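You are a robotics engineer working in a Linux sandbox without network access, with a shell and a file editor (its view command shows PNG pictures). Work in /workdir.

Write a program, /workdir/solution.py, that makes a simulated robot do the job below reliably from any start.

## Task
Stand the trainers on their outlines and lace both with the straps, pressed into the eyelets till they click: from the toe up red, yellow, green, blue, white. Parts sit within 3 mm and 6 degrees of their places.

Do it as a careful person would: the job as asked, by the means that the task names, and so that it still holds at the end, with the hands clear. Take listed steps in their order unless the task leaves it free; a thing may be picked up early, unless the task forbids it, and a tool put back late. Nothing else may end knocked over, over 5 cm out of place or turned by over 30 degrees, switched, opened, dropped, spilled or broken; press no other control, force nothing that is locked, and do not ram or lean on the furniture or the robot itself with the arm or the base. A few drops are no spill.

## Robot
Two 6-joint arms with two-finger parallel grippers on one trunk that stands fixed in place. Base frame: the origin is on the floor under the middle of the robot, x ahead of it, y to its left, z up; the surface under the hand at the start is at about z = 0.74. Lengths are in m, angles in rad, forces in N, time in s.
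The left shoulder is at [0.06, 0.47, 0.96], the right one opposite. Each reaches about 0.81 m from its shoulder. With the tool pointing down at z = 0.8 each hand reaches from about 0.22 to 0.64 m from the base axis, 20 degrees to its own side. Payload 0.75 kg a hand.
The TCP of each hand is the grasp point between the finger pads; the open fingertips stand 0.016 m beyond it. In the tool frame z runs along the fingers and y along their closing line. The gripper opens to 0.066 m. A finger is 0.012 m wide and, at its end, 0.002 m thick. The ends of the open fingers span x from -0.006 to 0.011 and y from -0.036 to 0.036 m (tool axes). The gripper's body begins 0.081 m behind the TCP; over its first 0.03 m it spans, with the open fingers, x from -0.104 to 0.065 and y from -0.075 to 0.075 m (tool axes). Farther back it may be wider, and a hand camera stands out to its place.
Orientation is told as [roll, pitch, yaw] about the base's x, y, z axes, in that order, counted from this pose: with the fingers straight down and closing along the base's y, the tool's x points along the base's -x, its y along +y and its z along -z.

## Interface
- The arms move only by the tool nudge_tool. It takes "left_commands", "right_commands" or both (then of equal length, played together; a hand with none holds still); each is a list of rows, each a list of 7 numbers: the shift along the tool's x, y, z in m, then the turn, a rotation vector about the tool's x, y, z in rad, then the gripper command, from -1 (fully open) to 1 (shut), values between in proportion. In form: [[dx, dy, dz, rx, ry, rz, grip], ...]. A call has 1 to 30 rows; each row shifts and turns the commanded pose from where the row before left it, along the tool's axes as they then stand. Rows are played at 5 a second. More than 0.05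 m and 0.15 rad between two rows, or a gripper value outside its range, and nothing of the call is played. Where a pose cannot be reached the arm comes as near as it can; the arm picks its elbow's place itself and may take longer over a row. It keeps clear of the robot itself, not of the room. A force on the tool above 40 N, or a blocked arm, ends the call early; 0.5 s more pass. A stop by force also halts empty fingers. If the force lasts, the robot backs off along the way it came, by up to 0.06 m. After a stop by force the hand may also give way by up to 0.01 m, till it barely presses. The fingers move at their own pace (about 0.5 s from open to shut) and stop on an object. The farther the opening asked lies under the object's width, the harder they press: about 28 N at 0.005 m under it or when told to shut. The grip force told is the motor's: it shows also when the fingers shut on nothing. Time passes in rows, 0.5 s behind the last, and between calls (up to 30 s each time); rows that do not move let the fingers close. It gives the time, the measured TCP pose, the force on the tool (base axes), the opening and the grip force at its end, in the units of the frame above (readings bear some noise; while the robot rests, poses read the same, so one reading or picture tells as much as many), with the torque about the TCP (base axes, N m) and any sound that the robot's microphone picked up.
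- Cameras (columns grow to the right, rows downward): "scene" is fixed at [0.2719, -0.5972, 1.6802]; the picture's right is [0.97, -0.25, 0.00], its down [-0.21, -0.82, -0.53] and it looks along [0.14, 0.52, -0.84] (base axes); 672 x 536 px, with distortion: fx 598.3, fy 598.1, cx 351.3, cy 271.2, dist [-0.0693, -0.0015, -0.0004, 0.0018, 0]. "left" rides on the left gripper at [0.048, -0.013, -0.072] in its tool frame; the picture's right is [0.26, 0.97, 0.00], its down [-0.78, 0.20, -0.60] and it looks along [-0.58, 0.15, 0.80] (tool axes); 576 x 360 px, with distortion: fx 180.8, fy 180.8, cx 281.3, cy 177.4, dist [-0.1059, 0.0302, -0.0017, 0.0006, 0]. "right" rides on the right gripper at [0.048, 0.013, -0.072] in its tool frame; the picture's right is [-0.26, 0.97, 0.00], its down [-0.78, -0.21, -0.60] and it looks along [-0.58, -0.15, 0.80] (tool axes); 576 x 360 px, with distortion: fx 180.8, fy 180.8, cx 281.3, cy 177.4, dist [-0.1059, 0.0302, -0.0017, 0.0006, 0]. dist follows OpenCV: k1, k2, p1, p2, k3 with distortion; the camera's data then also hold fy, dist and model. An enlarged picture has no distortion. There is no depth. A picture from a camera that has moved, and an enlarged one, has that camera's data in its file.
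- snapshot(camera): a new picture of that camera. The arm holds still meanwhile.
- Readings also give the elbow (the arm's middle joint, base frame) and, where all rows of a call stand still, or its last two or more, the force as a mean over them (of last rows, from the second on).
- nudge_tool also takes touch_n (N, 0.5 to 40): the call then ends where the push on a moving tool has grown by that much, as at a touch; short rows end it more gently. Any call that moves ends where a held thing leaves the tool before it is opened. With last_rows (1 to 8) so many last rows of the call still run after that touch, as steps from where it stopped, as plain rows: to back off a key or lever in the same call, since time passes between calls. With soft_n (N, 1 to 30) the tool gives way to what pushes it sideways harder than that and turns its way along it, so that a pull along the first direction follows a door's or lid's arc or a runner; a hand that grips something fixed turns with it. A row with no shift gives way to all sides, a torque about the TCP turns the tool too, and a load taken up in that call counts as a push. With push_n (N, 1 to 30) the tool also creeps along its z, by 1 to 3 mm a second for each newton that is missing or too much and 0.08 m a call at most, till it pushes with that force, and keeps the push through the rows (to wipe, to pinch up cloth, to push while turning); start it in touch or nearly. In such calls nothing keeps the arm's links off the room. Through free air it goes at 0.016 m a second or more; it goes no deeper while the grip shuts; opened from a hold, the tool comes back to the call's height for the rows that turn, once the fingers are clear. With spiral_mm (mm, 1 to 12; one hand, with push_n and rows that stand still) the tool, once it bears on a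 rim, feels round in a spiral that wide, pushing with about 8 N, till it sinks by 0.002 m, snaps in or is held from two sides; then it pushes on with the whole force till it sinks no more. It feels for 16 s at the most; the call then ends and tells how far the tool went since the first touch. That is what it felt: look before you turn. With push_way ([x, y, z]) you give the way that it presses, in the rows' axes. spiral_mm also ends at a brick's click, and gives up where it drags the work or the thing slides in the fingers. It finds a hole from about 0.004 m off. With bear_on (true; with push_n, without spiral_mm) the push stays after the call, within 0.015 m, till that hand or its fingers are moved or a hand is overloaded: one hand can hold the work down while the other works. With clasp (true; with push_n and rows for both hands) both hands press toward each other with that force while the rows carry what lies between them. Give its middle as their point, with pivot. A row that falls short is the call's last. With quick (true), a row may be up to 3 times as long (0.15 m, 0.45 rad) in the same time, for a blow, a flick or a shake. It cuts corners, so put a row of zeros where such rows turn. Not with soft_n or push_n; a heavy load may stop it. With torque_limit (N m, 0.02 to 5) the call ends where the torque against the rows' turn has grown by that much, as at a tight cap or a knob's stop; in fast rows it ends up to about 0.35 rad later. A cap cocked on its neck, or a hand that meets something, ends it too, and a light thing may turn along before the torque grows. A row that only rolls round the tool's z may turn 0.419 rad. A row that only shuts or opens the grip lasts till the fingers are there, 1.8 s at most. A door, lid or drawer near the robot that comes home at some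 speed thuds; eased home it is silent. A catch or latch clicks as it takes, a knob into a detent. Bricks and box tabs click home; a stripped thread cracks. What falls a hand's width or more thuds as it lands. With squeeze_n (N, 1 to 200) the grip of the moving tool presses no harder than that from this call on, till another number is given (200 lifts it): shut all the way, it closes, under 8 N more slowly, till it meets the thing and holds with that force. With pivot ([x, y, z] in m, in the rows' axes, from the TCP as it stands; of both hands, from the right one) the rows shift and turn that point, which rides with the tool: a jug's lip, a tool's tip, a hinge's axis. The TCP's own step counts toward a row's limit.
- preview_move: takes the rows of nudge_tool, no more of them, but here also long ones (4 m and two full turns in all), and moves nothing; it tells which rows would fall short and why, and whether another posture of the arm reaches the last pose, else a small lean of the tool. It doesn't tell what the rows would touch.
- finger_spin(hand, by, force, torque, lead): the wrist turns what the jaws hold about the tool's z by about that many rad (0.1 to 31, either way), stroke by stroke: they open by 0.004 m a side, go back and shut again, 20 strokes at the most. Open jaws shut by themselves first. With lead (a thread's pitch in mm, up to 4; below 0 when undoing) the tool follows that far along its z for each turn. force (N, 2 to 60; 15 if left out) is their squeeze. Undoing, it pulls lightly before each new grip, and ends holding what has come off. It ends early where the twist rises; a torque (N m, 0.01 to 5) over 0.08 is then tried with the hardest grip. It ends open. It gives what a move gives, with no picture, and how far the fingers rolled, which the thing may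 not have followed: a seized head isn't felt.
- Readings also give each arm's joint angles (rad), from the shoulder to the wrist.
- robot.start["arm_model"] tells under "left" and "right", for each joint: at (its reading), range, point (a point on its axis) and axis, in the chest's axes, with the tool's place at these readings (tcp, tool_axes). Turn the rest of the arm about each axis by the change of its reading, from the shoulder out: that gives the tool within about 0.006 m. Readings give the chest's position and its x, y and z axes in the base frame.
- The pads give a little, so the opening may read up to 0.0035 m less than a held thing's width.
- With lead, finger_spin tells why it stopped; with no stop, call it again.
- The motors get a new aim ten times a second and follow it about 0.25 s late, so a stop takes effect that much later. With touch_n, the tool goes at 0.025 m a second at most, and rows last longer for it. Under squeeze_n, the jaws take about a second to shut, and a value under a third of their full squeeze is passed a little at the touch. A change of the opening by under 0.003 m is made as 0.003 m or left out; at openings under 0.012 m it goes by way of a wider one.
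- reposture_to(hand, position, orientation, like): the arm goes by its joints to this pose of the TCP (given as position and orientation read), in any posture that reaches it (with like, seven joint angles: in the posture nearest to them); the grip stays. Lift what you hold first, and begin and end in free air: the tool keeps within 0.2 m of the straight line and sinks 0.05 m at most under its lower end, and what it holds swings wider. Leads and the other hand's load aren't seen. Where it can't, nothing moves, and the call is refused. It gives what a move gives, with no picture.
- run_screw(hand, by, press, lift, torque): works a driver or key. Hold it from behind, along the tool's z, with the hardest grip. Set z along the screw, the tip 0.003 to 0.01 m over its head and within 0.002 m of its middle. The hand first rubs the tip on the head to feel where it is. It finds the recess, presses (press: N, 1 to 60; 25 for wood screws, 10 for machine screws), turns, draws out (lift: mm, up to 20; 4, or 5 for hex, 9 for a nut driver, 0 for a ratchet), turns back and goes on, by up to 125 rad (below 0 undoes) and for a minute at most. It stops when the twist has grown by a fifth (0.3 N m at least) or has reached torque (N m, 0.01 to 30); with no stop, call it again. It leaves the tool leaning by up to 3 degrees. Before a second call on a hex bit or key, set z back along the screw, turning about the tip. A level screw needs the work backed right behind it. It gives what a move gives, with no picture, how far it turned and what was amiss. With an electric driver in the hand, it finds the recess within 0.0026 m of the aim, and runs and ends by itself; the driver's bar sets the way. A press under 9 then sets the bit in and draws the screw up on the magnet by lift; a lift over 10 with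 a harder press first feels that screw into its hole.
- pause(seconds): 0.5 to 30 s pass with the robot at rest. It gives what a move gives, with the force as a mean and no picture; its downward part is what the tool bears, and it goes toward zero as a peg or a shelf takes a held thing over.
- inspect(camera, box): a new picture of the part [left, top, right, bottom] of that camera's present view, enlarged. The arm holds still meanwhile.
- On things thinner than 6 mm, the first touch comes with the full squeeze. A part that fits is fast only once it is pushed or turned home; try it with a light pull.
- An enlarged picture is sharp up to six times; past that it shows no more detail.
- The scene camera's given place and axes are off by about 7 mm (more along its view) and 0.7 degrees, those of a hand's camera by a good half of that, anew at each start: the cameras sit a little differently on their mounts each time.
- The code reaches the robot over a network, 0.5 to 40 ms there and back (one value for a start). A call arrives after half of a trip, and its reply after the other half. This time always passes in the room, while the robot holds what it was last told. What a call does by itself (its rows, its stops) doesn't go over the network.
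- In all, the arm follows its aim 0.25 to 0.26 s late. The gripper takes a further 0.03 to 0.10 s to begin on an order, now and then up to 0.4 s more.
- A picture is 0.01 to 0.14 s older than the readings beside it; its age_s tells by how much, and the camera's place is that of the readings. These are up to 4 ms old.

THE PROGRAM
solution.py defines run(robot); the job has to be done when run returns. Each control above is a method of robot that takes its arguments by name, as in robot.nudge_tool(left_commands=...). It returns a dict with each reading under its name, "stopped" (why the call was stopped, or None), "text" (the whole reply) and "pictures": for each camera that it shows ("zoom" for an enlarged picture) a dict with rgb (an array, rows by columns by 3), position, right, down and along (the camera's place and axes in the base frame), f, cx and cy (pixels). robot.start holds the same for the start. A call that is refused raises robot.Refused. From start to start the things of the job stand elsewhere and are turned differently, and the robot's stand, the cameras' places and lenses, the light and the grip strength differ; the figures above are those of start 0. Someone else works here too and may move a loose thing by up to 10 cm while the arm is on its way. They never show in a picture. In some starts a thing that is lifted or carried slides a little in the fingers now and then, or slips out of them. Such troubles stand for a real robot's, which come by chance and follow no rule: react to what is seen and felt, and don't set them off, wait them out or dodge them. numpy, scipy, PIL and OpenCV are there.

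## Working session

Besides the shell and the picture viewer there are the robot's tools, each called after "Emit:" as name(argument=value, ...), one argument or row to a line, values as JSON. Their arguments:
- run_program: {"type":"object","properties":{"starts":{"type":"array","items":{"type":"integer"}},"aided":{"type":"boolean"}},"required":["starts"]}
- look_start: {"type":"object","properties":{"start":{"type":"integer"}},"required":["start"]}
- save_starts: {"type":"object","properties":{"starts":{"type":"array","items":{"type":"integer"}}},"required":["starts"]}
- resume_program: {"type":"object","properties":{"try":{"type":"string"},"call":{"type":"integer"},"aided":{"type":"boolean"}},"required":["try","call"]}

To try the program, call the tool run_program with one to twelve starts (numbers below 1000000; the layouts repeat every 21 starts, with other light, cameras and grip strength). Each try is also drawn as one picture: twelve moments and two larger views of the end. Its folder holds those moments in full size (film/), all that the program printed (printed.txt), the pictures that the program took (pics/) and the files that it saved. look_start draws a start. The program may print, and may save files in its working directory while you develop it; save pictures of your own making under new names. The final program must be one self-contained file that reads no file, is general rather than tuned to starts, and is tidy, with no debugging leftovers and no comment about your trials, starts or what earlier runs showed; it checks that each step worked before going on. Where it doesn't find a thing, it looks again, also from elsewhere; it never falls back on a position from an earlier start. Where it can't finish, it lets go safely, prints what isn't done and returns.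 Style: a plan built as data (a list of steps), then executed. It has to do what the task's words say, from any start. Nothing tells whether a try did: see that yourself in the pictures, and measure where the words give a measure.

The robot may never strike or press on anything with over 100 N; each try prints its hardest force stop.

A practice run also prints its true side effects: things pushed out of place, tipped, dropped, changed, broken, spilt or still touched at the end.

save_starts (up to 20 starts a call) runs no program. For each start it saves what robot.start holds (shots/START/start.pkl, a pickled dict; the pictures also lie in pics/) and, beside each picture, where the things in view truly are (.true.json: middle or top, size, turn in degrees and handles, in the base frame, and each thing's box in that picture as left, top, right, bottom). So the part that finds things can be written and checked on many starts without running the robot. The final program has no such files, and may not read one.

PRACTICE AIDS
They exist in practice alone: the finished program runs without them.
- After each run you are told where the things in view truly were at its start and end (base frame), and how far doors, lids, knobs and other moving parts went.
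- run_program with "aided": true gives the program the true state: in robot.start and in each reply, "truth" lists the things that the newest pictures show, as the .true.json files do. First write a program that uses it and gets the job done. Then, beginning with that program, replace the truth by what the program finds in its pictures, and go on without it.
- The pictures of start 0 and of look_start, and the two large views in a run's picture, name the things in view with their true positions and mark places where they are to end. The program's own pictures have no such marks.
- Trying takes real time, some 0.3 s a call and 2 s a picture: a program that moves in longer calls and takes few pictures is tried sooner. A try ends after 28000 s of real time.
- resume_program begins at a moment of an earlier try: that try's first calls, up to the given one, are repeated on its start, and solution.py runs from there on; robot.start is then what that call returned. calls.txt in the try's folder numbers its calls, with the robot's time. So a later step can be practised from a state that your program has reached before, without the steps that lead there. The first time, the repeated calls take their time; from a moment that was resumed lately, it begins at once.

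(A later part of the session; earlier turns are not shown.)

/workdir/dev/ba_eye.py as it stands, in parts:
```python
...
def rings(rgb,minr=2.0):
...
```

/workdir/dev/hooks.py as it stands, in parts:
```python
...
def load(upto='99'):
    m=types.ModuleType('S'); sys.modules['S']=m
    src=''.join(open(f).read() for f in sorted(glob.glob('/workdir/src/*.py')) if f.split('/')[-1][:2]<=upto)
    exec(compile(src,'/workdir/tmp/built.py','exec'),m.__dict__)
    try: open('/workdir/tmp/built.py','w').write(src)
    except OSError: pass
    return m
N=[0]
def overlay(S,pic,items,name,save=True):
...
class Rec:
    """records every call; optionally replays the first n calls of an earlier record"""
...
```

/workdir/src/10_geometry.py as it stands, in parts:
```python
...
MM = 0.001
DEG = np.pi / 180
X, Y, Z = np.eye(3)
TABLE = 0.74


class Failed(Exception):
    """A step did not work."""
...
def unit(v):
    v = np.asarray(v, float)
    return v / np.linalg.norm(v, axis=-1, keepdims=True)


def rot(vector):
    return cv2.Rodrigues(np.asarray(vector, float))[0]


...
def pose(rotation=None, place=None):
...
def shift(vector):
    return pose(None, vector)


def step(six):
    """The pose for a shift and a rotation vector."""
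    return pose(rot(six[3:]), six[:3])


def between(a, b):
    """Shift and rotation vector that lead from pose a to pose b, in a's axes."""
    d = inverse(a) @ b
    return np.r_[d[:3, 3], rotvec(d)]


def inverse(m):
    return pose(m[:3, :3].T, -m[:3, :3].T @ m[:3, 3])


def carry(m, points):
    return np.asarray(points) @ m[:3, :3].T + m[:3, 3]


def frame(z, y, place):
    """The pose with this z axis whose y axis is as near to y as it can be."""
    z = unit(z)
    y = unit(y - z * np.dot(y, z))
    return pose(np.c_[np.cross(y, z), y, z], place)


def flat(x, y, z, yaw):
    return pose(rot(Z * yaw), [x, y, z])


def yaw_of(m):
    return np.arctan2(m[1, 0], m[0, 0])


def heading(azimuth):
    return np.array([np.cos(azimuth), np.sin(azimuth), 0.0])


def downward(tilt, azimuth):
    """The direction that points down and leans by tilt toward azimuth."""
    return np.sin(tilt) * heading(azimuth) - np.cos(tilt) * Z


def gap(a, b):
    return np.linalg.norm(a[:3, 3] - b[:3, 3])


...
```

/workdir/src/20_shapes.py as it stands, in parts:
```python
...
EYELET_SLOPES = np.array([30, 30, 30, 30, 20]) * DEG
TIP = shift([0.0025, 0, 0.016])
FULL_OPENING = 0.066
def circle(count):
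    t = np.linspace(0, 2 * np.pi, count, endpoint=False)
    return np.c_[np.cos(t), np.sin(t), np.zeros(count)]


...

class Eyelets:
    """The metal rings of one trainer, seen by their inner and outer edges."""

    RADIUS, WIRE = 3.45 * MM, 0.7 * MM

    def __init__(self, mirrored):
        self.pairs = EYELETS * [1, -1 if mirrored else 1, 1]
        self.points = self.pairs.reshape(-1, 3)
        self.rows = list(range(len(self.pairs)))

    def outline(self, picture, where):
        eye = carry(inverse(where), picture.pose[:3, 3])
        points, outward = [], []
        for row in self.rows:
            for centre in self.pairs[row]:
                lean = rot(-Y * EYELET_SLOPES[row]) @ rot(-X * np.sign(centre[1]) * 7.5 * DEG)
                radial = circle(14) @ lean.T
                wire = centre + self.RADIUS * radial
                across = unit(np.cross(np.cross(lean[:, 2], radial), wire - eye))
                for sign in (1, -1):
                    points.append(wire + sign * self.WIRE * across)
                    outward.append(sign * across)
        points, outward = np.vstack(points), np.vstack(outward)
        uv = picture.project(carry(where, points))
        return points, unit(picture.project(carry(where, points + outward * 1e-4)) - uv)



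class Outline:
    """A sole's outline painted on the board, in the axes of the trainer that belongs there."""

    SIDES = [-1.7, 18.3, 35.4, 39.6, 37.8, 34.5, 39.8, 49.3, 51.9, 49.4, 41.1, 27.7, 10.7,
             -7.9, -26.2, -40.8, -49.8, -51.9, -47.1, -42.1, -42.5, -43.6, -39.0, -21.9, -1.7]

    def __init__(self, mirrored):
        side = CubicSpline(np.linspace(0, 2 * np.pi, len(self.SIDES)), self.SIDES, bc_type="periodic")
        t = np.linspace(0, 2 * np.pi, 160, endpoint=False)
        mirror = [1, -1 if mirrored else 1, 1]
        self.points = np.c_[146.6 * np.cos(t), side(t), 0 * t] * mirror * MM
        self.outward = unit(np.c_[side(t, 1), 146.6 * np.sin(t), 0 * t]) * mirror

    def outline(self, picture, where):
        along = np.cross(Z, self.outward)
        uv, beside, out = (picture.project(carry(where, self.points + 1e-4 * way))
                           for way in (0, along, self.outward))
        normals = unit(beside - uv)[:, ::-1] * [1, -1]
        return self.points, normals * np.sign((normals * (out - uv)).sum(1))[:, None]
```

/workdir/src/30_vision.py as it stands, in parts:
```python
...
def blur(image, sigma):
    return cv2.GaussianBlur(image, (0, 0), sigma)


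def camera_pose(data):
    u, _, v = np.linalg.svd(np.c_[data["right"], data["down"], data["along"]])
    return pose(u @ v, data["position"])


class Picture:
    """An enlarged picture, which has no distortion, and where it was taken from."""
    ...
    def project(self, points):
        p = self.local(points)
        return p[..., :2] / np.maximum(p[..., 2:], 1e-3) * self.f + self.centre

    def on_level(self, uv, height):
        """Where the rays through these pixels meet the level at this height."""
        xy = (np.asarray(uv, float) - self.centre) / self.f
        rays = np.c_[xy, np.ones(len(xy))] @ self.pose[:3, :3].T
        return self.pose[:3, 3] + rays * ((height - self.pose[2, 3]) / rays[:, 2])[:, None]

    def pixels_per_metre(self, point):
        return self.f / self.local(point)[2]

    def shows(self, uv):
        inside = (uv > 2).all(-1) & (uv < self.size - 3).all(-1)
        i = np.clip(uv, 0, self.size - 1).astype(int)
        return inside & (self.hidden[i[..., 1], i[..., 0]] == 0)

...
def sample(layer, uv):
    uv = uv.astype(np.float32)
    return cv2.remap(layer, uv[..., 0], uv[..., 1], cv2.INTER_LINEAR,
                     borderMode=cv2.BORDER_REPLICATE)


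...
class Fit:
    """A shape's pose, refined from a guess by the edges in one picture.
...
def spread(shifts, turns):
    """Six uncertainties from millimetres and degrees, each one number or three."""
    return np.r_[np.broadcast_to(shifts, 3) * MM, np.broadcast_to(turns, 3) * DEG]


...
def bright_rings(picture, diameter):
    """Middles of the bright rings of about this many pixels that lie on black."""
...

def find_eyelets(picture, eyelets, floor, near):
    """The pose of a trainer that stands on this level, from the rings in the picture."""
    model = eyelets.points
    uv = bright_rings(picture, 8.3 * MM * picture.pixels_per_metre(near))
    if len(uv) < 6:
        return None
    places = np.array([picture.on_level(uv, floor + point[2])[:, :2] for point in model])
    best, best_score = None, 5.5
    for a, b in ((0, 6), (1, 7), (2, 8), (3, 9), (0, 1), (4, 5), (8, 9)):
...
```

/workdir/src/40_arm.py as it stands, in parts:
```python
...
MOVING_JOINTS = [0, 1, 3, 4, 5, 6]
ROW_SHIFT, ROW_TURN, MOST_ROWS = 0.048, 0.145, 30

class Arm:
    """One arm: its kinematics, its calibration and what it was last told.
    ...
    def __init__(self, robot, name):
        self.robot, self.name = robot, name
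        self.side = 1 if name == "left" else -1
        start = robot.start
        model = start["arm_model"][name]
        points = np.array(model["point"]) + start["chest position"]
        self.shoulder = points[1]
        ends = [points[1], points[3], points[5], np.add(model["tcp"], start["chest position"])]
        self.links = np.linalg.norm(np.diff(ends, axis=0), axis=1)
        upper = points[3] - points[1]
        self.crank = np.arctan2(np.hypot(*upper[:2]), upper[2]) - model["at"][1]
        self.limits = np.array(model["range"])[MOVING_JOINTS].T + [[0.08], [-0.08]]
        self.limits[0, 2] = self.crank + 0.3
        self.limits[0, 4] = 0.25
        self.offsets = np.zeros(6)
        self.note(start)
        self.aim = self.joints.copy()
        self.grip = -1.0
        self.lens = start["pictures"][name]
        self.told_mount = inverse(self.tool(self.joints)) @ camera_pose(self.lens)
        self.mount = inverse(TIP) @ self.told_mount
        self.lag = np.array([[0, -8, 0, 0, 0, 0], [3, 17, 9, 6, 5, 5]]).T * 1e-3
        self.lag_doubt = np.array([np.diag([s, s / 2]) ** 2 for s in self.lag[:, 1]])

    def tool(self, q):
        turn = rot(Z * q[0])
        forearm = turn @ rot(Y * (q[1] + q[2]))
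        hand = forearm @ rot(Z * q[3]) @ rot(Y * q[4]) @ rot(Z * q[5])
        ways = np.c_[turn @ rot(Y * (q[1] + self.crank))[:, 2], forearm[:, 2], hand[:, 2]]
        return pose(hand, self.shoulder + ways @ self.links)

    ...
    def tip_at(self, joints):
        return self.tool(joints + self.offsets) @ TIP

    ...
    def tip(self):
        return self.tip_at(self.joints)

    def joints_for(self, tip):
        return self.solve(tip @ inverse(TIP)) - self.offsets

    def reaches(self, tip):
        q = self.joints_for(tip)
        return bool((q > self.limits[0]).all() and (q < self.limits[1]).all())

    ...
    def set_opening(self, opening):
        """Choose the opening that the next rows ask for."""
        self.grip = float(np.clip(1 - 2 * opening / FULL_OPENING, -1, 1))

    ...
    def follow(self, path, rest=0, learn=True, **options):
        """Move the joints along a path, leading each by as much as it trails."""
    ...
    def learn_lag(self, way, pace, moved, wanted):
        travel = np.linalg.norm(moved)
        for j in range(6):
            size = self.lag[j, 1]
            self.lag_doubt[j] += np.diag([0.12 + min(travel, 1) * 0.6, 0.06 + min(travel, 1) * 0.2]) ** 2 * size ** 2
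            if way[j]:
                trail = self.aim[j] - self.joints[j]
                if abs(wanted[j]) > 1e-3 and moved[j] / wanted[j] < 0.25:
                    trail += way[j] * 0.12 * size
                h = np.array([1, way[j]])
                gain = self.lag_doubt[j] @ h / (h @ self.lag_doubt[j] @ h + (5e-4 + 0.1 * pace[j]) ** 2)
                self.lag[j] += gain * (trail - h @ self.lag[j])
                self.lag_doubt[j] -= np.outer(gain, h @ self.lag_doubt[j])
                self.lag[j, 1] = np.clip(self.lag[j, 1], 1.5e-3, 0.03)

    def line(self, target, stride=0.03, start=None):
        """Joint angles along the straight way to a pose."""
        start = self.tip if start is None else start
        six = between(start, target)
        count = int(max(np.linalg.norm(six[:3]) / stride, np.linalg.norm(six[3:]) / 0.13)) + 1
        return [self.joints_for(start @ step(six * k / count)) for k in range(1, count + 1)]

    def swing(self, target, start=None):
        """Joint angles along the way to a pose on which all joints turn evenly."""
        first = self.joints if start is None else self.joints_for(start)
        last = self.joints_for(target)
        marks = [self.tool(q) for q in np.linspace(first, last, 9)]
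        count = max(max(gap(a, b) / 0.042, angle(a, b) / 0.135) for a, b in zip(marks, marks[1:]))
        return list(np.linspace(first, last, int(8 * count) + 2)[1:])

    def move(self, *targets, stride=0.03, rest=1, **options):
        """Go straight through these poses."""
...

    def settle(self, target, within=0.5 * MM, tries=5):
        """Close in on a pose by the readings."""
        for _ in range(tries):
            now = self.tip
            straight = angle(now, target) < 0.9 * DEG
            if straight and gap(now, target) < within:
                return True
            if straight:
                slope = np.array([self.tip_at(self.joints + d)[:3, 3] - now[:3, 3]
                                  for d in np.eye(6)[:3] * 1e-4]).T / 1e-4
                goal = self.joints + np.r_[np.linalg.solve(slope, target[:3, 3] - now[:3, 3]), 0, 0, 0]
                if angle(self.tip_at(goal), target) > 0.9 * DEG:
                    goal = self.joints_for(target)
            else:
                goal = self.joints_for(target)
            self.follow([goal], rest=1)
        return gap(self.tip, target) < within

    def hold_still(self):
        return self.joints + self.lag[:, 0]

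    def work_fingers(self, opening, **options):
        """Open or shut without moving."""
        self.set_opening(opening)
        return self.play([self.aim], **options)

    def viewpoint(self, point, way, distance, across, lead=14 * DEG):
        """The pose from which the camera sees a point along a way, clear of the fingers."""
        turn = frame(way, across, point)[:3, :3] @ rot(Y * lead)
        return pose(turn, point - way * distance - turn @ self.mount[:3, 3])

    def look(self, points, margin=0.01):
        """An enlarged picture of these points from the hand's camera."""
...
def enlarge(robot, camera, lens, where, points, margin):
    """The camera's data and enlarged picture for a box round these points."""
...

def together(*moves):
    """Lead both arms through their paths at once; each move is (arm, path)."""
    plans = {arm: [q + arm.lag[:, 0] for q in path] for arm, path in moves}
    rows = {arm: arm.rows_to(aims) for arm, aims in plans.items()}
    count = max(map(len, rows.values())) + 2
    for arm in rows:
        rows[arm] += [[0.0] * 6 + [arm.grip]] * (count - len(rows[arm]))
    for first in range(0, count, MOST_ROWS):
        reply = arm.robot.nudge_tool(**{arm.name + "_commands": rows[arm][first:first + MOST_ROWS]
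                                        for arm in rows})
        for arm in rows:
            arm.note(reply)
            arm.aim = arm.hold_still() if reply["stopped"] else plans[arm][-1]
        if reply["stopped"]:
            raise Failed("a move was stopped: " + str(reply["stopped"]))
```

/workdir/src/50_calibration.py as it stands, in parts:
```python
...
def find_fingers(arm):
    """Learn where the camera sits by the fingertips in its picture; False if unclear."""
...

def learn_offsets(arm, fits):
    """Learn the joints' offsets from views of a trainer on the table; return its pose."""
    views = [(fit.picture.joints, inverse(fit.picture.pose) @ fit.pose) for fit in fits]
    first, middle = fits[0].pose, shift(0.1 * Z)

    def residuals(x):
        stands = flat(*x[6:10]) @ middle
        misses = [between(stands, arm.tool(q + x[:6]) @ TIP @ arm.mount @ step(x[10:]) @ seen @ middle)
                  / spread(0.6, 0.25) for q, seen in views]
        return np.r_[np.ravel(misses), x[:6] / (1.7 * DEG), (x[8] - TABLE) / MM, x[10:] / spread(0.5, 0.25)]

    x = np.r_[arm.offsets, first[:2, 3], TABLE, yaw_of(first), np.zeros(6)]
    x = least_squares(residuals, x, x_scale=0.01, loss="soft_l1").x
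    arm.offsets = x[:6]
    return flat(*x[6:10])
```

View /workdir/tmp/m.jpg

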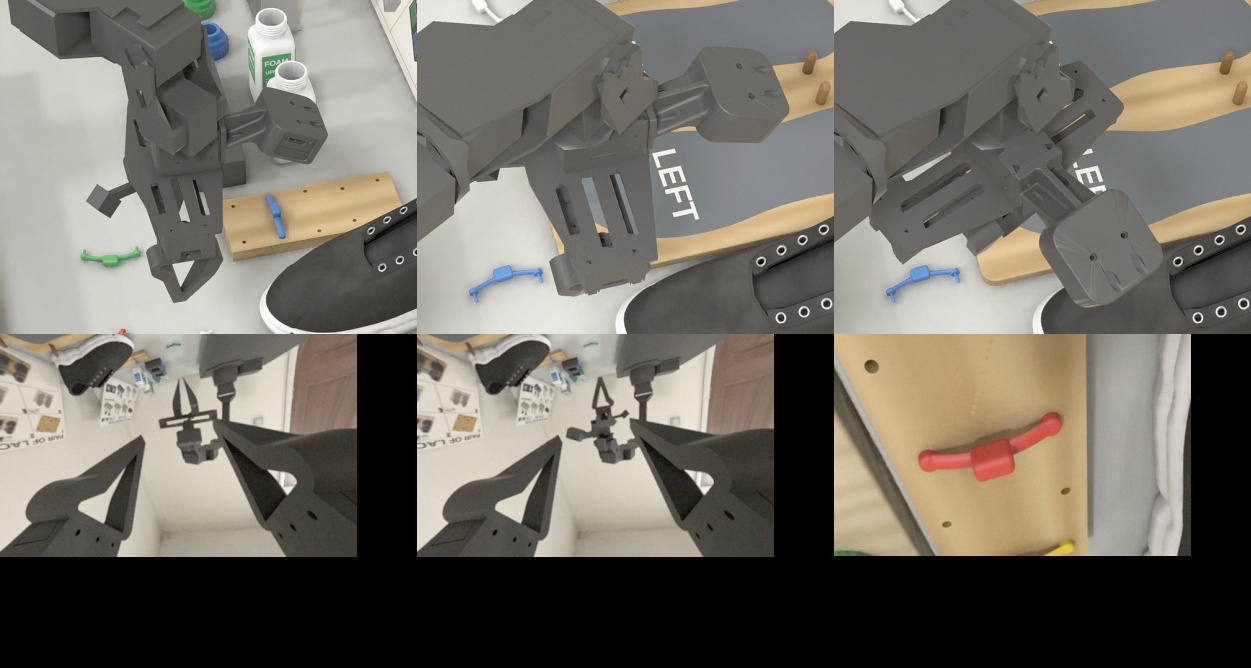

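```bash
cd /workdir && python - <<'E'
import re
def sub(f,a,b,n=1):
    s=open(f).read(); assert a in s,(f,a); open(f,'w').write(s.replace(a,b) if n==0 else s.replace(a,b,n))
# shapes
sub('src/20_shapes.py',"146.6 * np.cos(t), side(t), 0 * t] * mirror * MM","148.0 * np.cos(t), side(t), 0 * t] * mirror * MM")
sub('src/20_shapes.py',"146.6 * np.sin(t)","148.0 * np.sin(t)")
v=[-1.7, 18.3, 35.4, 39.6, 37.8, 34.5, 39.8, 49.3, 51.9, 49.4, 41.1, 27.7, 10.7,-7.9, -26.2, -40.8, -49.8, -51.9, -47.1, -42.1, -42.5, -43.6, -39.0, -21.9, -1.7]
v=[str(round(x*1.01,1)) for x in v]
s=open('src/20_shapes.py').read()
s=re.sub(r"SIDES = \[.*?\]","SIDES = ["+", ".join(v[:13])+",\n             "+", ".join(v[13:])+"]",s,flags=re.S)
s=s.replace('''    def outline(self, picture, where):
        eye = carry(inverse(where), picture.pose[:3, 3])
        points, outward = [], []
        for row in self.rows:
            for centre in self.pairs[row]:
                lean = rot(-Y * EYELET_SLOPES[row]) @ rot(-X * np.sign(centre[1]) * 7.5 * DEG)
                radial = circle(14) @ lean.T
                wire = centre + self.RADIUS * radial
                across = unit(np.cross(np.cross(lean[:, 2], radial), wire - eye))
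                for sign in (1, -1):
                    points.append(wire + sign * self.WIRE * across)
                    outward.append(sign * across)
''','''    def rings(self):
        """For each ring that no strap covers: its middle, its axis and its spokes."""
        for row in range(self.laced, len(self.pairs)):
            for middle in self.pairs[row]:
                lean = rot(-Y * EYELET_SLOPES[row]) @ rot(-X * np.sign(middle[1]) * 7.5 * DEG)
                yield middle, lean[:, 2], self.RADIUS * circle(14) @ lean.T

    def outline(self, picture, where):
        eye = carry(inverse(where), picture.pose[:3, 3])
        points, outward = [], []
        for middle, axis, spokes in self.rings():
            across = unit(np.cross(np.cross(axis, spokes), middle + spokes - eye))
            for sign in (1, -1):
                points.append(middle + spokes + sign * self.WIRE * across)
                outward.append(sign * across)
''').replace("        self.rows = list(range(len(self.pairs)))\n","        self.laced = 0\n")
s=s.replace('''class Eyelets:''','''def lattice(low, high, spacing):
    """Points that fill a box."""
    axes = [np.linspace(a, b, int((b - a) / spacing) + 2) for a, b in zip(low, high)]
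    return np.stack(np.meshgrid(*axes), -1).reshape(-1, len(axes))


HAND = MM * np.vstack([lattice(low, high, 16) for low, high in (
    ([-22, -75, -120], [22, 75, -97]),
    ([-107, -24, -150], [-30, 24, -97]),
    ([30, -28, -110], [63, 28, -88]),
    ([-35, -40, -220], [35, 40, -120]))])


class Eyelets:''')
s=s.replace("TIP = shift(","BOARD = TABLE + 0.014\nOUTLINES_APART = 0.135\nTIP = shift(")
open('src/20_shapes.py','w').write(s)
# vision
s=open('src/30_vision.py').read()
i=s.index("def find_eyelets(")
s=s[:i]+'''def spot_eyelets(picture, eyelets, near, radius):
    """Roughly, the pose of a trainer whose eyelets lie within radius of a point."""
    model, floor = eyelets.points, near[2] - eyelets.points[:, 2].mean()
    uv = bright_rings(picture, 8.3 * MM * picture.pixels_per_metre(near))
    uv = uv[np.linalg.norm(picture.on_level(uv, near[2]) - near, axis=1) < radius]
    if len(uv) < 6:
        return None
    places = np.array([picture.on_level(uv, floor + point[2])[:, :2] for point in model])
    best, best_score = None, 5.0
    for a, b in ((0, 6), (1, 7), (2, 8), (3, 9), (0, 1), (4, 5), (8, 9)):
        span = (model[b] - model[a])[:2]
        seen = places[b][None] - places[a][:, None]
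        fitting = abs(np.linalg.norm(seen, axis=2) / np.linalg.norm(span) - 1) < 0.15
        for i, j in zip(*np.nonzero(fitting)):
            yaw = np.arctan2(*seen[i, j][::-1]) - np.arctan2(*span[::-1])
            middle = places[a, i] + places[b, j] - (rot(Z * yaw) @ (model[a] + model[b]))[:2]
            guess = flat(*middle / 2, floor, yaw)
            misses = np.linalg.norm(places - carry(guess, model)[:, None, :2], axis=2)
            score = np.exp(-(misses.min(1) / (6 * MM)) ** 2).sum()
            if score > best_score:
                best, best_score = guess, score
    return best


def fit_eyelets(picture, eyelets, guess, doubt, reach=6 * MM):
    """Fit a trainer by its rings, each sought within reach of where the guess has it."""
    layer, middles, targets = picture.layer("white"), [], []
    for middle, _, spokes in eyelets.rings():
        scale = picture.pixels_per_metre(carry(guess, middle))
        shifts = scale * lattice([-reach] * 2, [reach] * 2, 0.4 * MM)[:, None]
        inner, wire, outer = (picture.project(carry(guess, middle + k * spokes)) + shifts
                              for k in (0.45, 1, 1.55))
        ridge = sample(layer, wire) - np.maximum(sample(layer, inner), sample(layer, outer))
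        score = (np.clip(ridge, -0.05, 0.15) * picture.shows(wire)).mean(1)
        if score.max() > 0.05:
            middles.append(middle)
            targets.append(picture.project(carry(guess, middle))
                           + shifts[score > 0.93 * score.max(), 0].mean(0))
    centre = shift(eyelets.points.mean(0))

    def residuals(six):
        seen = picture.project(carry(guess @ centre @ step(six) @ inverse(centre), middles))
        return np.r_[(seen - targets).ravel() / (0.3 * MM * scale), six / doubt]

    if middles:
        six = least_squares(residuals, np.zeros(6), x_scale=0.01, loss="soft_l1").x
        six = least_squares(residuals, six, x_scale=0.01, loss="cauchy").x
        guess = guess @ centre @ step(six) @ inverse(centre)
    return Fit(picture, eyelets, "white", guess, doubt, 0.8 * MM)


class Map:
    """A level of the room seen from above, redrawn from a picture."""

    def __init__(self, picture, low, high, height, spacing):
        self.picture, self.low, self.spacing = picture, np.array(low[:2]), spacing
        x, y = np.meshgrid(*(np.arange(a, b, spacing) for a, b in zip(low[:2], high[:2])))
        self.points = np.stack([x, y, np.full_like(x, height)], -1)
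        self.uv = picture.project(self.points)

    def layer(self, name):
        fine = self.spacing * self.picture.pixels_per_metre(self.points.mean((0, 1)))
        return sample(blur(self.picture.layer(name), 0.3 * fine), self.uv)


def spot_board(picture):
    """Roughly, the pose of the point midway between the two outlines."""
    seen = Map(picture, *WORKSPACE, BOARD, 3 * MM)
    paint, best = np.clip(seen.layer("paint"), -0.35, 0), (0.4, None)
    for yaw in np.arange(-20, 21, 2.5) * DEG:
        pattern = np.zeros((89, 109), np.uint8)
        for side in (-1, 1):
            points = (Outline(side > 0).points + Y * side * OUTLINES_APART / 2) @ rot(Z * yaw).T
            cv2.fillPoly(pattern, [np.round(points[:, :2] / seen.spacing + [54, 44]).astype(int)], 1)
        match = cv2.matchTemplate(paint, pattern.astype(np.float32), cv2.TM_CCOEFF_NORMED)
        _, score, _, (column, row) = cv2.minMaxLoc(match)
        if score > best[0]:
            best = score, flat(*seen.points[row + 44, column + 54], yaw)
    return best[1]

'''
open('src/30_vision.py','w').write(s)
sub('src/10_geometry.py',"TABLE = 0.74\n","TABLE = 0.74\nWORKSPACE = np.array([[0.18, -0.5, TABLE], [0.82, 0.58, TABLE + 0.03]])\nCLEAR = TABLE + 0.175\n")
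# arm
sub('src/40_arm.py','''    def settle(''','''    def raised(self, tip):
        """The pose straight above this one at which the hand clears all that stands."""
        lowest = min(carry(tip, HAND)[:, 2].min(), tip[2, 3])
        return shift(Z * max(CLEAR - lowest, 0)) @ tip

    def way_to(self, target):
        """Joint angles along the way up, across and down to a pose."""
        up, over = self.raised(self.tip), self.raised(target)
        path = self.line(up, 0.04) if gap(up, self.tip) > 0.005 else []
        path += path[-1:] + [self.joints_for(self.raised(self.tip_at(q))) for q in self.swing(over, up)]
        if gap(over, target) > 0.005:
            path += path[-1:] + self.line(target, 0.035, over)
        return path

    def travel(self, target):
        if not self.reaches(target):
            raise Failed(f"the {self.name} arm cannot reach there")
        if self.follow(self.way_to(target), rest=1)["stopped"]:
            raise Failed("a move was stopped: " + self.reply["stopped"])

    def settle(''')
sub('src/40_arm.py',"(5e-4 + 0.1 * pace[j]) ** 2","(SCATTER[j] + 0.1 * pace[j]) ** 2")
sub('src/40_arm.py',"ROW_SHIFT, ROW_TURN","SCATTER = np.array([1.0, 1.8, 3.0, 3.5, 3.0, 3.5]) * 1e-3\nROW_SHIFT, ROW_TURN")
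sub('src/40_arm.py','''        self.offsets = np.zeros(6)
''','''        self.offsets = np.zeros(6)
        self.parked = self.tip_at(np.array([-1.85 * self.side, -0.6, 2.35, 0, 0.95, 0]))
''')
sub('src/40_arm.py','''def together(''','''def survey(robot):
    """The workspace as the scene camera shows it, pieced together from enlarged pictures."""
    lens = robot.start["pictures"]["scene"]
    where, tile = camera_pose(lens), np.array(lens["rgb"].shape[1::-1])
    f = np.linalg.norm(where[:3, 3] - WORKSPACE.mean(0)) / (0.7 * MM)
    local = carry(inverse(where), lattice(*WORKSPACE, 0.02))
    uv = local[:, :2] / local[:, 2:] * f
    low, size = uv.min(0), np.ptp(uv, axis=0).astype(int)
    rgb, hidden = np.zeros((*size[::-1], 3), np.uint8), np.ones(size[::-1], np.uint8)
    part = size / np.ceil(size / (0.97 * tile))
    for corner in np.unique(np.minimum((uv - low) // part, np.round(size / part) - 1), axis=0):
        edges = (low + part * (corner + lattice([-0.05] * 2, [1.05] * 2, 2))) / f
        data = enlarge(robot, "scene", lens, where, carry(where, np.c_[edges, np.ones(4)]), 0)
        zoom = f / data["f"]
        warp = np.c_[np.eye(2) * zoom, -low - zoom * np.array([data["cx"], data["cy"]])]
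        covered = cv2.warpAffine(np.full(tile[::-1], 255, np.uint8), warp, size) == 255
        rgb[covered], hidden[covered] = cv2.warpAffine(data["rgb"], warp, size)[covered], 0
    picture = Picture(dict(rgb=rgb, f=f, cx=-low[0], cy=-low[1]), where)
    picture.hidden = hidden
    return picture


def together(''')
sub('src/40_arm.py','''            arm.aim = arm.hold_still() if reply["stopped"] else plans[arm][-1]''','''            arm.aim = arm.joints if reply["stopped"] else plans[arm][-1]''')
sub('src/40_arm.py','''    def hold_still(self):
        return self.joints + self.lag[:, 0]

''','')
sub('src/40_arm.py','''        return pose(turn, point - way * distance - turn @ self.mount[:3, 3])
''','''        view = pose(turn, point - way * distance - turn @ self.mount[:3, 3])
        return shift(way * gap(view, self.raised(view)) / way[2]) @ view
''')
s=open('src/50_calibration.py').read(); i=s.index('def learn_offsets')
s=s[:i]+'''def learn_offsets(arm, outlines, trainers):
    """Learn the joints' offsets from views of an outline and of a standing trainer.

    Returns the pose of the outline.
    """
    def seen(fit, x):
        camera = arm.tool(fit.picture.joints + x[:6]) @ TIP @ arm.mount @ step(x[10:])
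        return camera @ inverse(fit.picture.pose) @ fit.pose

    def residuals(x):
        misses = [between(flat(*x[6:10]), seen(fit, x)) / spread(0.6, 0.3) for fit in outlines]
        for fit in trainers:
            stands = seen(fit, x)
            misses.append([(stands[2, 3] - TABLE) / MM, *stands[:2, 2] / (0.4 * DEG)])
        return np.concatenate([*misses, x[:6] / (1.7 * DEG), [(x[8] - BOARD) / MM],
                               x[10:] / spread(0.5, 0.25)])

    first = outlines[0].pose
    x = np.r_[arm.offsets, first[:2, 3], BOARD, yaw_of(first), np.zeros(6)]
    x = least_squares(residuals, x, x_scale=0.01, loss="soft_l1").x
    arm.offsets = x[:6]
    return flat(*x[6:10])


'''
open('src/50_calibration.py','w').write(s)
E
cat > src/70_trainer.py <<'E'
# ---------------------------------------------------------------- trainers

class Trainer:
    """One trainer, its outline, and the arm on its side, in whose eyes both are known."""

    def __init__(self, cell, arm):
        self.cell, self.arm = cell, arm
        self.name = "right trainer" if arm.side > 0 else "left trainer"
        self.eyelets, self.outline = Eyelets(arm.side > 0), Outline(arm.side > 0)
        self.middle = self.eyelets.points.mean(0)
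        self.place = self.pose = None
        self.grasp = frame(downward(30 * DEG, 0), Y, [0.014, arm.side * 0.0297, 0.096])

    def view(self, point, tilt, azimuth, distance, roll=0, lead=17):
        """Bring the camera to see a point; angles in degrees, azimuth toward the other arm."""
        azimuth = -self.arm.side * azimuth * DEG
        for more in range(0, 40, 5):
            view = self.arm.viewpoint(point, downward((tilt + more) * DEG, azimuth), distance,
                                      heading(azimuth + (90 - self.arm.side * roll) * DEG), lead * DEG)
            if self.arm.reaches(view):
                return self.arm.travel(view)
        raise Failed(f"the {self.arm.name} arm cannot get a view there")

    def find_outline(self):
        """Measure the outline from several sides, which also calibrates the arm."""
        guess, fits = self.cell.board @ shift(Y * self.arm.side * OUTLINES_APART / 2), []
        for view in ((25, 40, 0.25, 70), (35, 35, 0.27, 0), (30, 10, 0.33, -40), (45, 0, 0.3, 0),
                     (40, 20, 0.33, 30), (50, 10, 0.27, -20)):
            self.view(guess[:3, 3], *view, lead=24)
            picture = self.arm.look(carry(guess, self.outline.points), 0.025)
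            fit = Fit(picture, self.outline, "paint", guess, spread(20, 4), 0.03, 0.05)
            fit = Fit(picture, self.outline, "paint", fit.pose, spread(20, 4), 0.008, 0.05)
            if fit.support > 0.75 and fit.count > 80:
                fits.append(fit)
                guess = learn_offsets(self.arm, fits, [])
            if len(fits) == 4:
                break
        if len(fits) < 2:
            raise Failed(f"the outline of the {self.name} was not seen")
        self.place, self.outline_fits = guess, fits

    def track(self, guess, doubt=spread(5, 3)):
        """The trainer's pose by its eyelets, if it is still about where it was."""
        picture = self.arm.look(carry(guess, self.eyelets.points), 0.016)
        fit = fit_eyelets(picture, self.eyelets, guess, doubt)
        return fit if fit.support > 0.7 and fit.count > 100 else None

    def find(self):
        """Find the trainer afresh: where it last was, else by the scene camera, else by looking round."""
        def hints():
            yield self.pose
            beside = self.place[:3, 3] + Y * self.arm.side * 0.1 + self.middle
            for afresh in (False, True):
                yield spot_eyelets(self.cell.survey(afresh), self.eyelets, beside, 0.19)
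            for x, y in ((0, 0.14), (-0.12, 0.14), (0, 0), (0, 0.26), (-0.12, 0.26)):
                yield self.place @ shift([x, self.arm.side * y, 0])

        for hint in hints():
            if hint is None:
                continue
            near = carry(hint, self.middle)
            self.view(near, 35, -self.arm.side * np.clip(yaw_of(hint) / DEG, -40, 40), 0.19)
            for radius in (0.075, 0.15):
                picture = self.arm.look(near, radius)
                guess = spot_eyelets(picture, self.eyelets, near, radius + 0.04)
                if guess is None:
                    continue
                guess = fit_eyelets(picture, self.eyelets, guess, spread(15, 8), 8 * MM).pose
                fit = self.track(guess, spread(10, 8))
                if fit:
                    self.pose = fit.pose
                    return fit
        raise Failed(f"the {self.name} was not found")

    def is_home(self, where, within=2.5 * MM):
        off = between(self.place, where)
        return (np.hypot(*off[:2]) < within and abs(off[2]) < 3 * MM
                and np.hypot(*off[3:5]) < 2 * DEG and abs(off[5]) < 2 * DEG)

    def take(self):
        """Pinch the nearer eyelet flap over the trainer's middle; False if it had moved."""
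        arm = self.arm
        arm.set_opening(0.027)
        for back, go in ((0.04, arm.travel), (0.026, arm.move), (0.016, arm.move)):
            go(self.pose @ self.grasp @ shift(-Z * back))
            fit = self.track(self.pose)
            if not fit:
                return False
            self.pose = fit.pose
            if back < 0.03 and np.hypot(*between(self.pose @ self.grasp, arm.tip)[:2]) < 2 * MM:
                break
        arm.move(self.pose @ self.grasp @ shift(Z * MM), stride=0.004, learn=False)
        arm.work_fingers(0)
        fit = self.track(self.pose)
        if not fit or not 0.0145 < arm.opening < 0.024:
            return False
        self.pose = fit.pose
        off = between(self.pose @ self.grasp, arm.tip)
        return abs(off[0]) < 6 * MM and off[2] > -4 * MM

    def carry_to(self, where, stride=0.012, **options):
        """Move the held trainer to a pose and see how it sits then; False if it has slipped."""
        arm = self.arm
        held = inverse(arm.tip) @ self.pose
        arm.move(where @ inverse(held), stride=stride, **options)
        fit = self.track(arm.tip @ held, spread(5, 5)) if arm.opening > 0.012 else None
        if fit:
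            self.pose = fit.pose @ inverse(fit.pose) @ arm.tip @ inverse(fit.picture.tip) @ fit.pose
        return fit is not None

    def set_down(self):
        """Lift the held trainer over the pegs and lower it between them; False if it slipped."""
        over = 0.052
        level = flat(*self.pose[:2, 3], BOARD + over, yaw_of(self.pose))
        if not (self.carry_to(shift(Z * 0.02) @ self.pose, 0.006) and self.carry_to(level)
                and self.carry_to(shift(Z * over) @ self.place, 0.02)):
            return False
        for _ in range(3):
            for height in (0.044, 0.038, 0.033, 0.028):
                if not self.carry_to(shift(Z * height) @ self.place, 0.004):
                    return False
                off = between(self.place, self.pose)
                if np.hypot(*off[:2]) < 1.3 * MM and abs(off[5]) < 0.4 * DEG:
                    break
            if not self.carry_to(shift(-Z * 0.008) @ self.place, 0.005, learn=False):
                return False
            if self.is_home(self.pose, 3.5 * MM):
                return True
            if not self.carry_to(shift(Z * over) @ self.place, 0.008):
                return False
        return False

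    def let_go(self):
        arm = self.arm
        arm.follow([arm.joints], learn=False)
        arm.work_fingers(0.027)
        arm.move(arm.tip @ shift(-Z * 0.035), stride=0.012, learn=False)

    def stand(self):
        """Stand the trainer on its outline."""
        self.find_outline()
        fit = self.find()
        self.place = learn_offsets(self.arm, self.outline_fits, [fit])
        self.pose = self.arm.tip_at(fit.picture.joints) @ inverse(fit.picture.tip) @ fit.pose
        for _ in range(6):
            if self.is_home(self.pose):
                return
            lag = self.arm.lag.copy()
            if self.take():
                self.set_down()
            self.arm.lag = lag
            self.let_go()
            self.arm.set_opening(FULL_OPENING)
            self.find()
        raise Failed(f"the {self.name} is not on its outline")


E
cat > src/90_main.py <<'E'
# ----------------------------------------------------------------- the job

class Cell:
    """The robot and what it knows of the table."""

    def __init__(self, robot):
        self.robot = robot
        self.arms = {name: Arm(robot, name) for name in ("left", "right")}
        self.trainers = {"left": Trainer(self, self.arms["right"]),
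                         "right": Trainer(self, self.arms["left"])}
        self.scene = self.board = None

    def park(self, arms=None):
        moves = [(arm, arm.way_to(arm.parked)) for arm in arms or self.arms.values()
                 if gap(arm.tip, arm.parked) > 0.05]
        if moves:
            together(*moves)

    def survey(self, afresh=True):
        if afresh or self.scene is None:
            self.park()
            self.scene = survey(self.robot)
        return self.scene

    def get_ready(self):
        """Learn where the hands' cameras sit, and find the board."""
        for arm in self.arms.values():
            arm.set_opening(FULL_OPENING)
        for y in (0.3, 0.15, 0.36, 0.22):
            unknown = [arm for arm in self.arms.values() if not arm.calibrated]
            if unknown:
                together(*[(arm, arm.way_to(frame(-Z, Y, [0.25, arm.side * y, 0.95]))) for arm in unknown])
            for arm in unknown:
                arm.calibrated = find_fingers(arm)
        self.board = spot_board(self.survey())


E
sed -i 's/        self.offsets = np.zeros(6)$/        self.offsets, self.calibrated = np.zeros(6), False/' src/40_arm.py
sed -i 's/self.pose = fit.pose @ inverse(fit.pose) @ arm.tip @ inverse(fit.picture.tip) @ fit.pose/self.pose = arm.tip @ inverse(fit.picture.tip) @ fit.pose/' src/70_trainer.py
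cat > dev/trace.py <<'E'
"""wrap the program's functions to log and draw what they do"""
from hooks import *
def instrument(S,save=True):
    T=[0.0]
    def wrap(owner,name,after):
        f=getattr(owner,name)
        def g(*a,**k):
            try: r=f(*a,**k)
            except S.Failed as e: print(f'{T[0]:.0f}s',name,'FAILED',e); raise
            m=after(r,*a,**k)
            if m: print(f'{T[0]:.0f}s',name,m,flush=True)
            return r
        setattr(owner,name,g)
    def note(r,a,reply):
        T[0]=reply['t']
        if reply.get('stopped') or reply.get('heard'): return f"{a.name} {reply.get('heard','')} {(reply['stopped'] or '')[:90]} F {a.force}"
    wrap(S.Arm,'note',note)
    LOG=[]
    def fol(r,a,path,*x,**k):
        LOG.append((a.name,np.array(path),a.aim.copy(),a.joints.copy(),a.lag.copy(),x,k,a.opening)); 
        if save and len(LOG)%10==0: pickle.dump(LOG,open('moves.pkl','wb'))
    wrap(S.Arm,'follow',fol)
    def ov(p,items,name):
        if save: overlay(S,p,items,f'{T[0]:03.0f}s_{name}')
    wrap(S,'find_fingers',lambda r,a:f'{a.name} {r} {(a.mount[:3,3]*1e3).round(1)}')
    def sv(r,robot):
        if save: N[0]+=1; cv2.imwrite(f'o{N[0]:03d}_scene.jpg',r.rgb[...,::-1]); pickle.dump(dict(rgb=r.rgb,f=r.f,cx=r.centre[0],cy=r.centre[1],pose=r.pose,hidden=r.hidden),open(f'scene{N[0]:03d}.pkl','wb'))
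    wrap(S,'survey',sv)
    wrap(S,'spot_board',lambda r,p:'None' if r is None else f'{r[:2,3]} {np.degrees(S.yaw_of(r)):.1f}')
    wrap(S,'fit_eyelets',lambda r,p,e,*a,**k:ov(p,[(e,r.pose)],f'eye{r.support*100:.0f}_{r.count}'))
    def lo(r,a,O,Tt):
        if not Tt: ov(O[-1].picture,[(S.Outline(a.side>0),O[-1].pose)],'outline')
        else: return f'{np.degrees(a.offsets).round(1)} {r[:3,3]} {np.degrees(S.yaw_of(r)):.1f} n={len(O)}'
    wrap(S,'learn_offsets',lo)
    wrap(S.Trainer,'find',lambda r,t:six(S,t.place,t.pose))
    wrap(S.Trainer,'take',lambda r,t:f'{r} w{t.arm.opening} {t.arm.reply[t.arm.name+"_finger_force"]}N '+six(S,t.pose@t.grasp,t.arm.tip))
    wrap(S.Trainer,'carry_to',lambda r,t,w,*a,**k:f'{r} z{(w[2,3]-t.place[2,3])*1e3:.0f} '+six(S,w,t.pose)+' grip '+six(S,t.pose@t.grasp,t.arm.tip))
    return wrap,ov
E
cat > dev/e4.py <<'E'
import sys; sys.path.insert(0,'/workdir/dev')
from hooks import *; from trace import instrument
S=load(); instrument(S)
def run(robot):
    c=S.Cell(Rec(robot)); c.get_ready()
    for t in c.trainers.values():
        try: t.stand()
        except S.Failed: pass
        c.park()
    c.survey(); print('\n'*1900)
E
mv dev/trace.py dev/tracer.py; sed -i 's/from trace import/from tracer import/' dev/e4.py
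printf "import sys; sys.path.insert(0,'/workdir/dev')\nfrom e4 import run\n" > solution.py
python - <<'E'
import sys; sys.path.insert(0,'/workdir/dev')
from hooks import *
S=load(); globals().update({k:v for k,v in S.__dict__.items() if not k.startswith('__')})
V=pickle.load(open('/workdir/tmp/shoeviews.pkl','rb'))
for i in(1,16): p=Picture(V[i]['data'],camera_pose(V[i]['data'])); t=time.time(); b=spot_board(p); print(b[:3,3],yaw_of(b),time.time()-t)
for v in V[::4]:
    p=Picture(v['data'],camera_pose(v['data'])); E=Eyelets(v['mir']); t=time.time(); g=spot_eyelets(p,E,np.r_[v['truth']['centre'][:2],.838],.12); f=fit_eyelets(p,E,g,spread(15,8),8*MM); print(f.support,six(S,v['shoe'],f.pose),time.time()-t)
class R: start=pickle.load(open('/workdir/shots/0/start.pkl','rb'))
c=Cell(R); a=c.arms['left']; print(a.parked[:3,3],len(a.way_to(a.parked)))
E
```

```text
[ 0.555 -0.041  0.754] 0.0 0.14548182487487793
[0.555 0.022 0.754] 0.0 0.1278371810913086
0.8964285714285715 [ 0.4  1.1 -7.1] [-1.1  1.1 -0.3] 0.14722609519958496
1.0 [ 0.   0.3 -0. ] [ 0.2 -0.   0.1] 0.12872576713562012
1.0 [-0. -0. -0.] [-0.  0.  0.] 0.1762866973876953
1.0 [ 1.3 -1.1  0.2] [-0.6 -0.8 -0.2] 0.15992355346679688
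1.0 [-0.4  0.6  0.7] [ 0.1 -0.   0.1] 0.1987929344177246
1.0 [ 0.1 -0.1 -0. ] [-0.1 -0.  -0. ] 0.18749284744262695
1.0 [ 0.  0. -0.] [ 0. -0.  0.] 0.1637253761291504
1.0 [ 0.1 -0.2 -0. ] [-0.1 -0.  -0. ] 0.17485404014587402
[-0.0131  0.2155  0.9917] 15
```

```bash
cd /workdir; ls; ls src dev runs | head -100; wc -l src/*.py
```

```text
dev
pics
runs
shots
solution.py
src
start0
tmp
dev:
__pycache__
ba_eye.py
calib.py
e1.py
e2.py
e3.py
e4.py
eye.npy
hooks.py
lib.py
strap.py
tracer.py

runs:
002_start1
003_start0
004_start0
005_start0
006_start0
006_start7
007_start0
008_start0
008_start4
009_start0
010_start0
011_start0
012_start0
013_start0
013_start12
013_start7
014_start0

src:
10_geometry.py
20_shapes.py
30_vision.py
40_arm.py
50_calibration.py
70_trainer.py
90_main.py
  103 src/10_geometry.py
  170 src/20_shapes.py
  241 src/30_vision.py
  280 src/40_arm.py
   46 src/50_calibration.py
  157 src/70_trainer.py
   37 src/90_main.py
 1034 total
```

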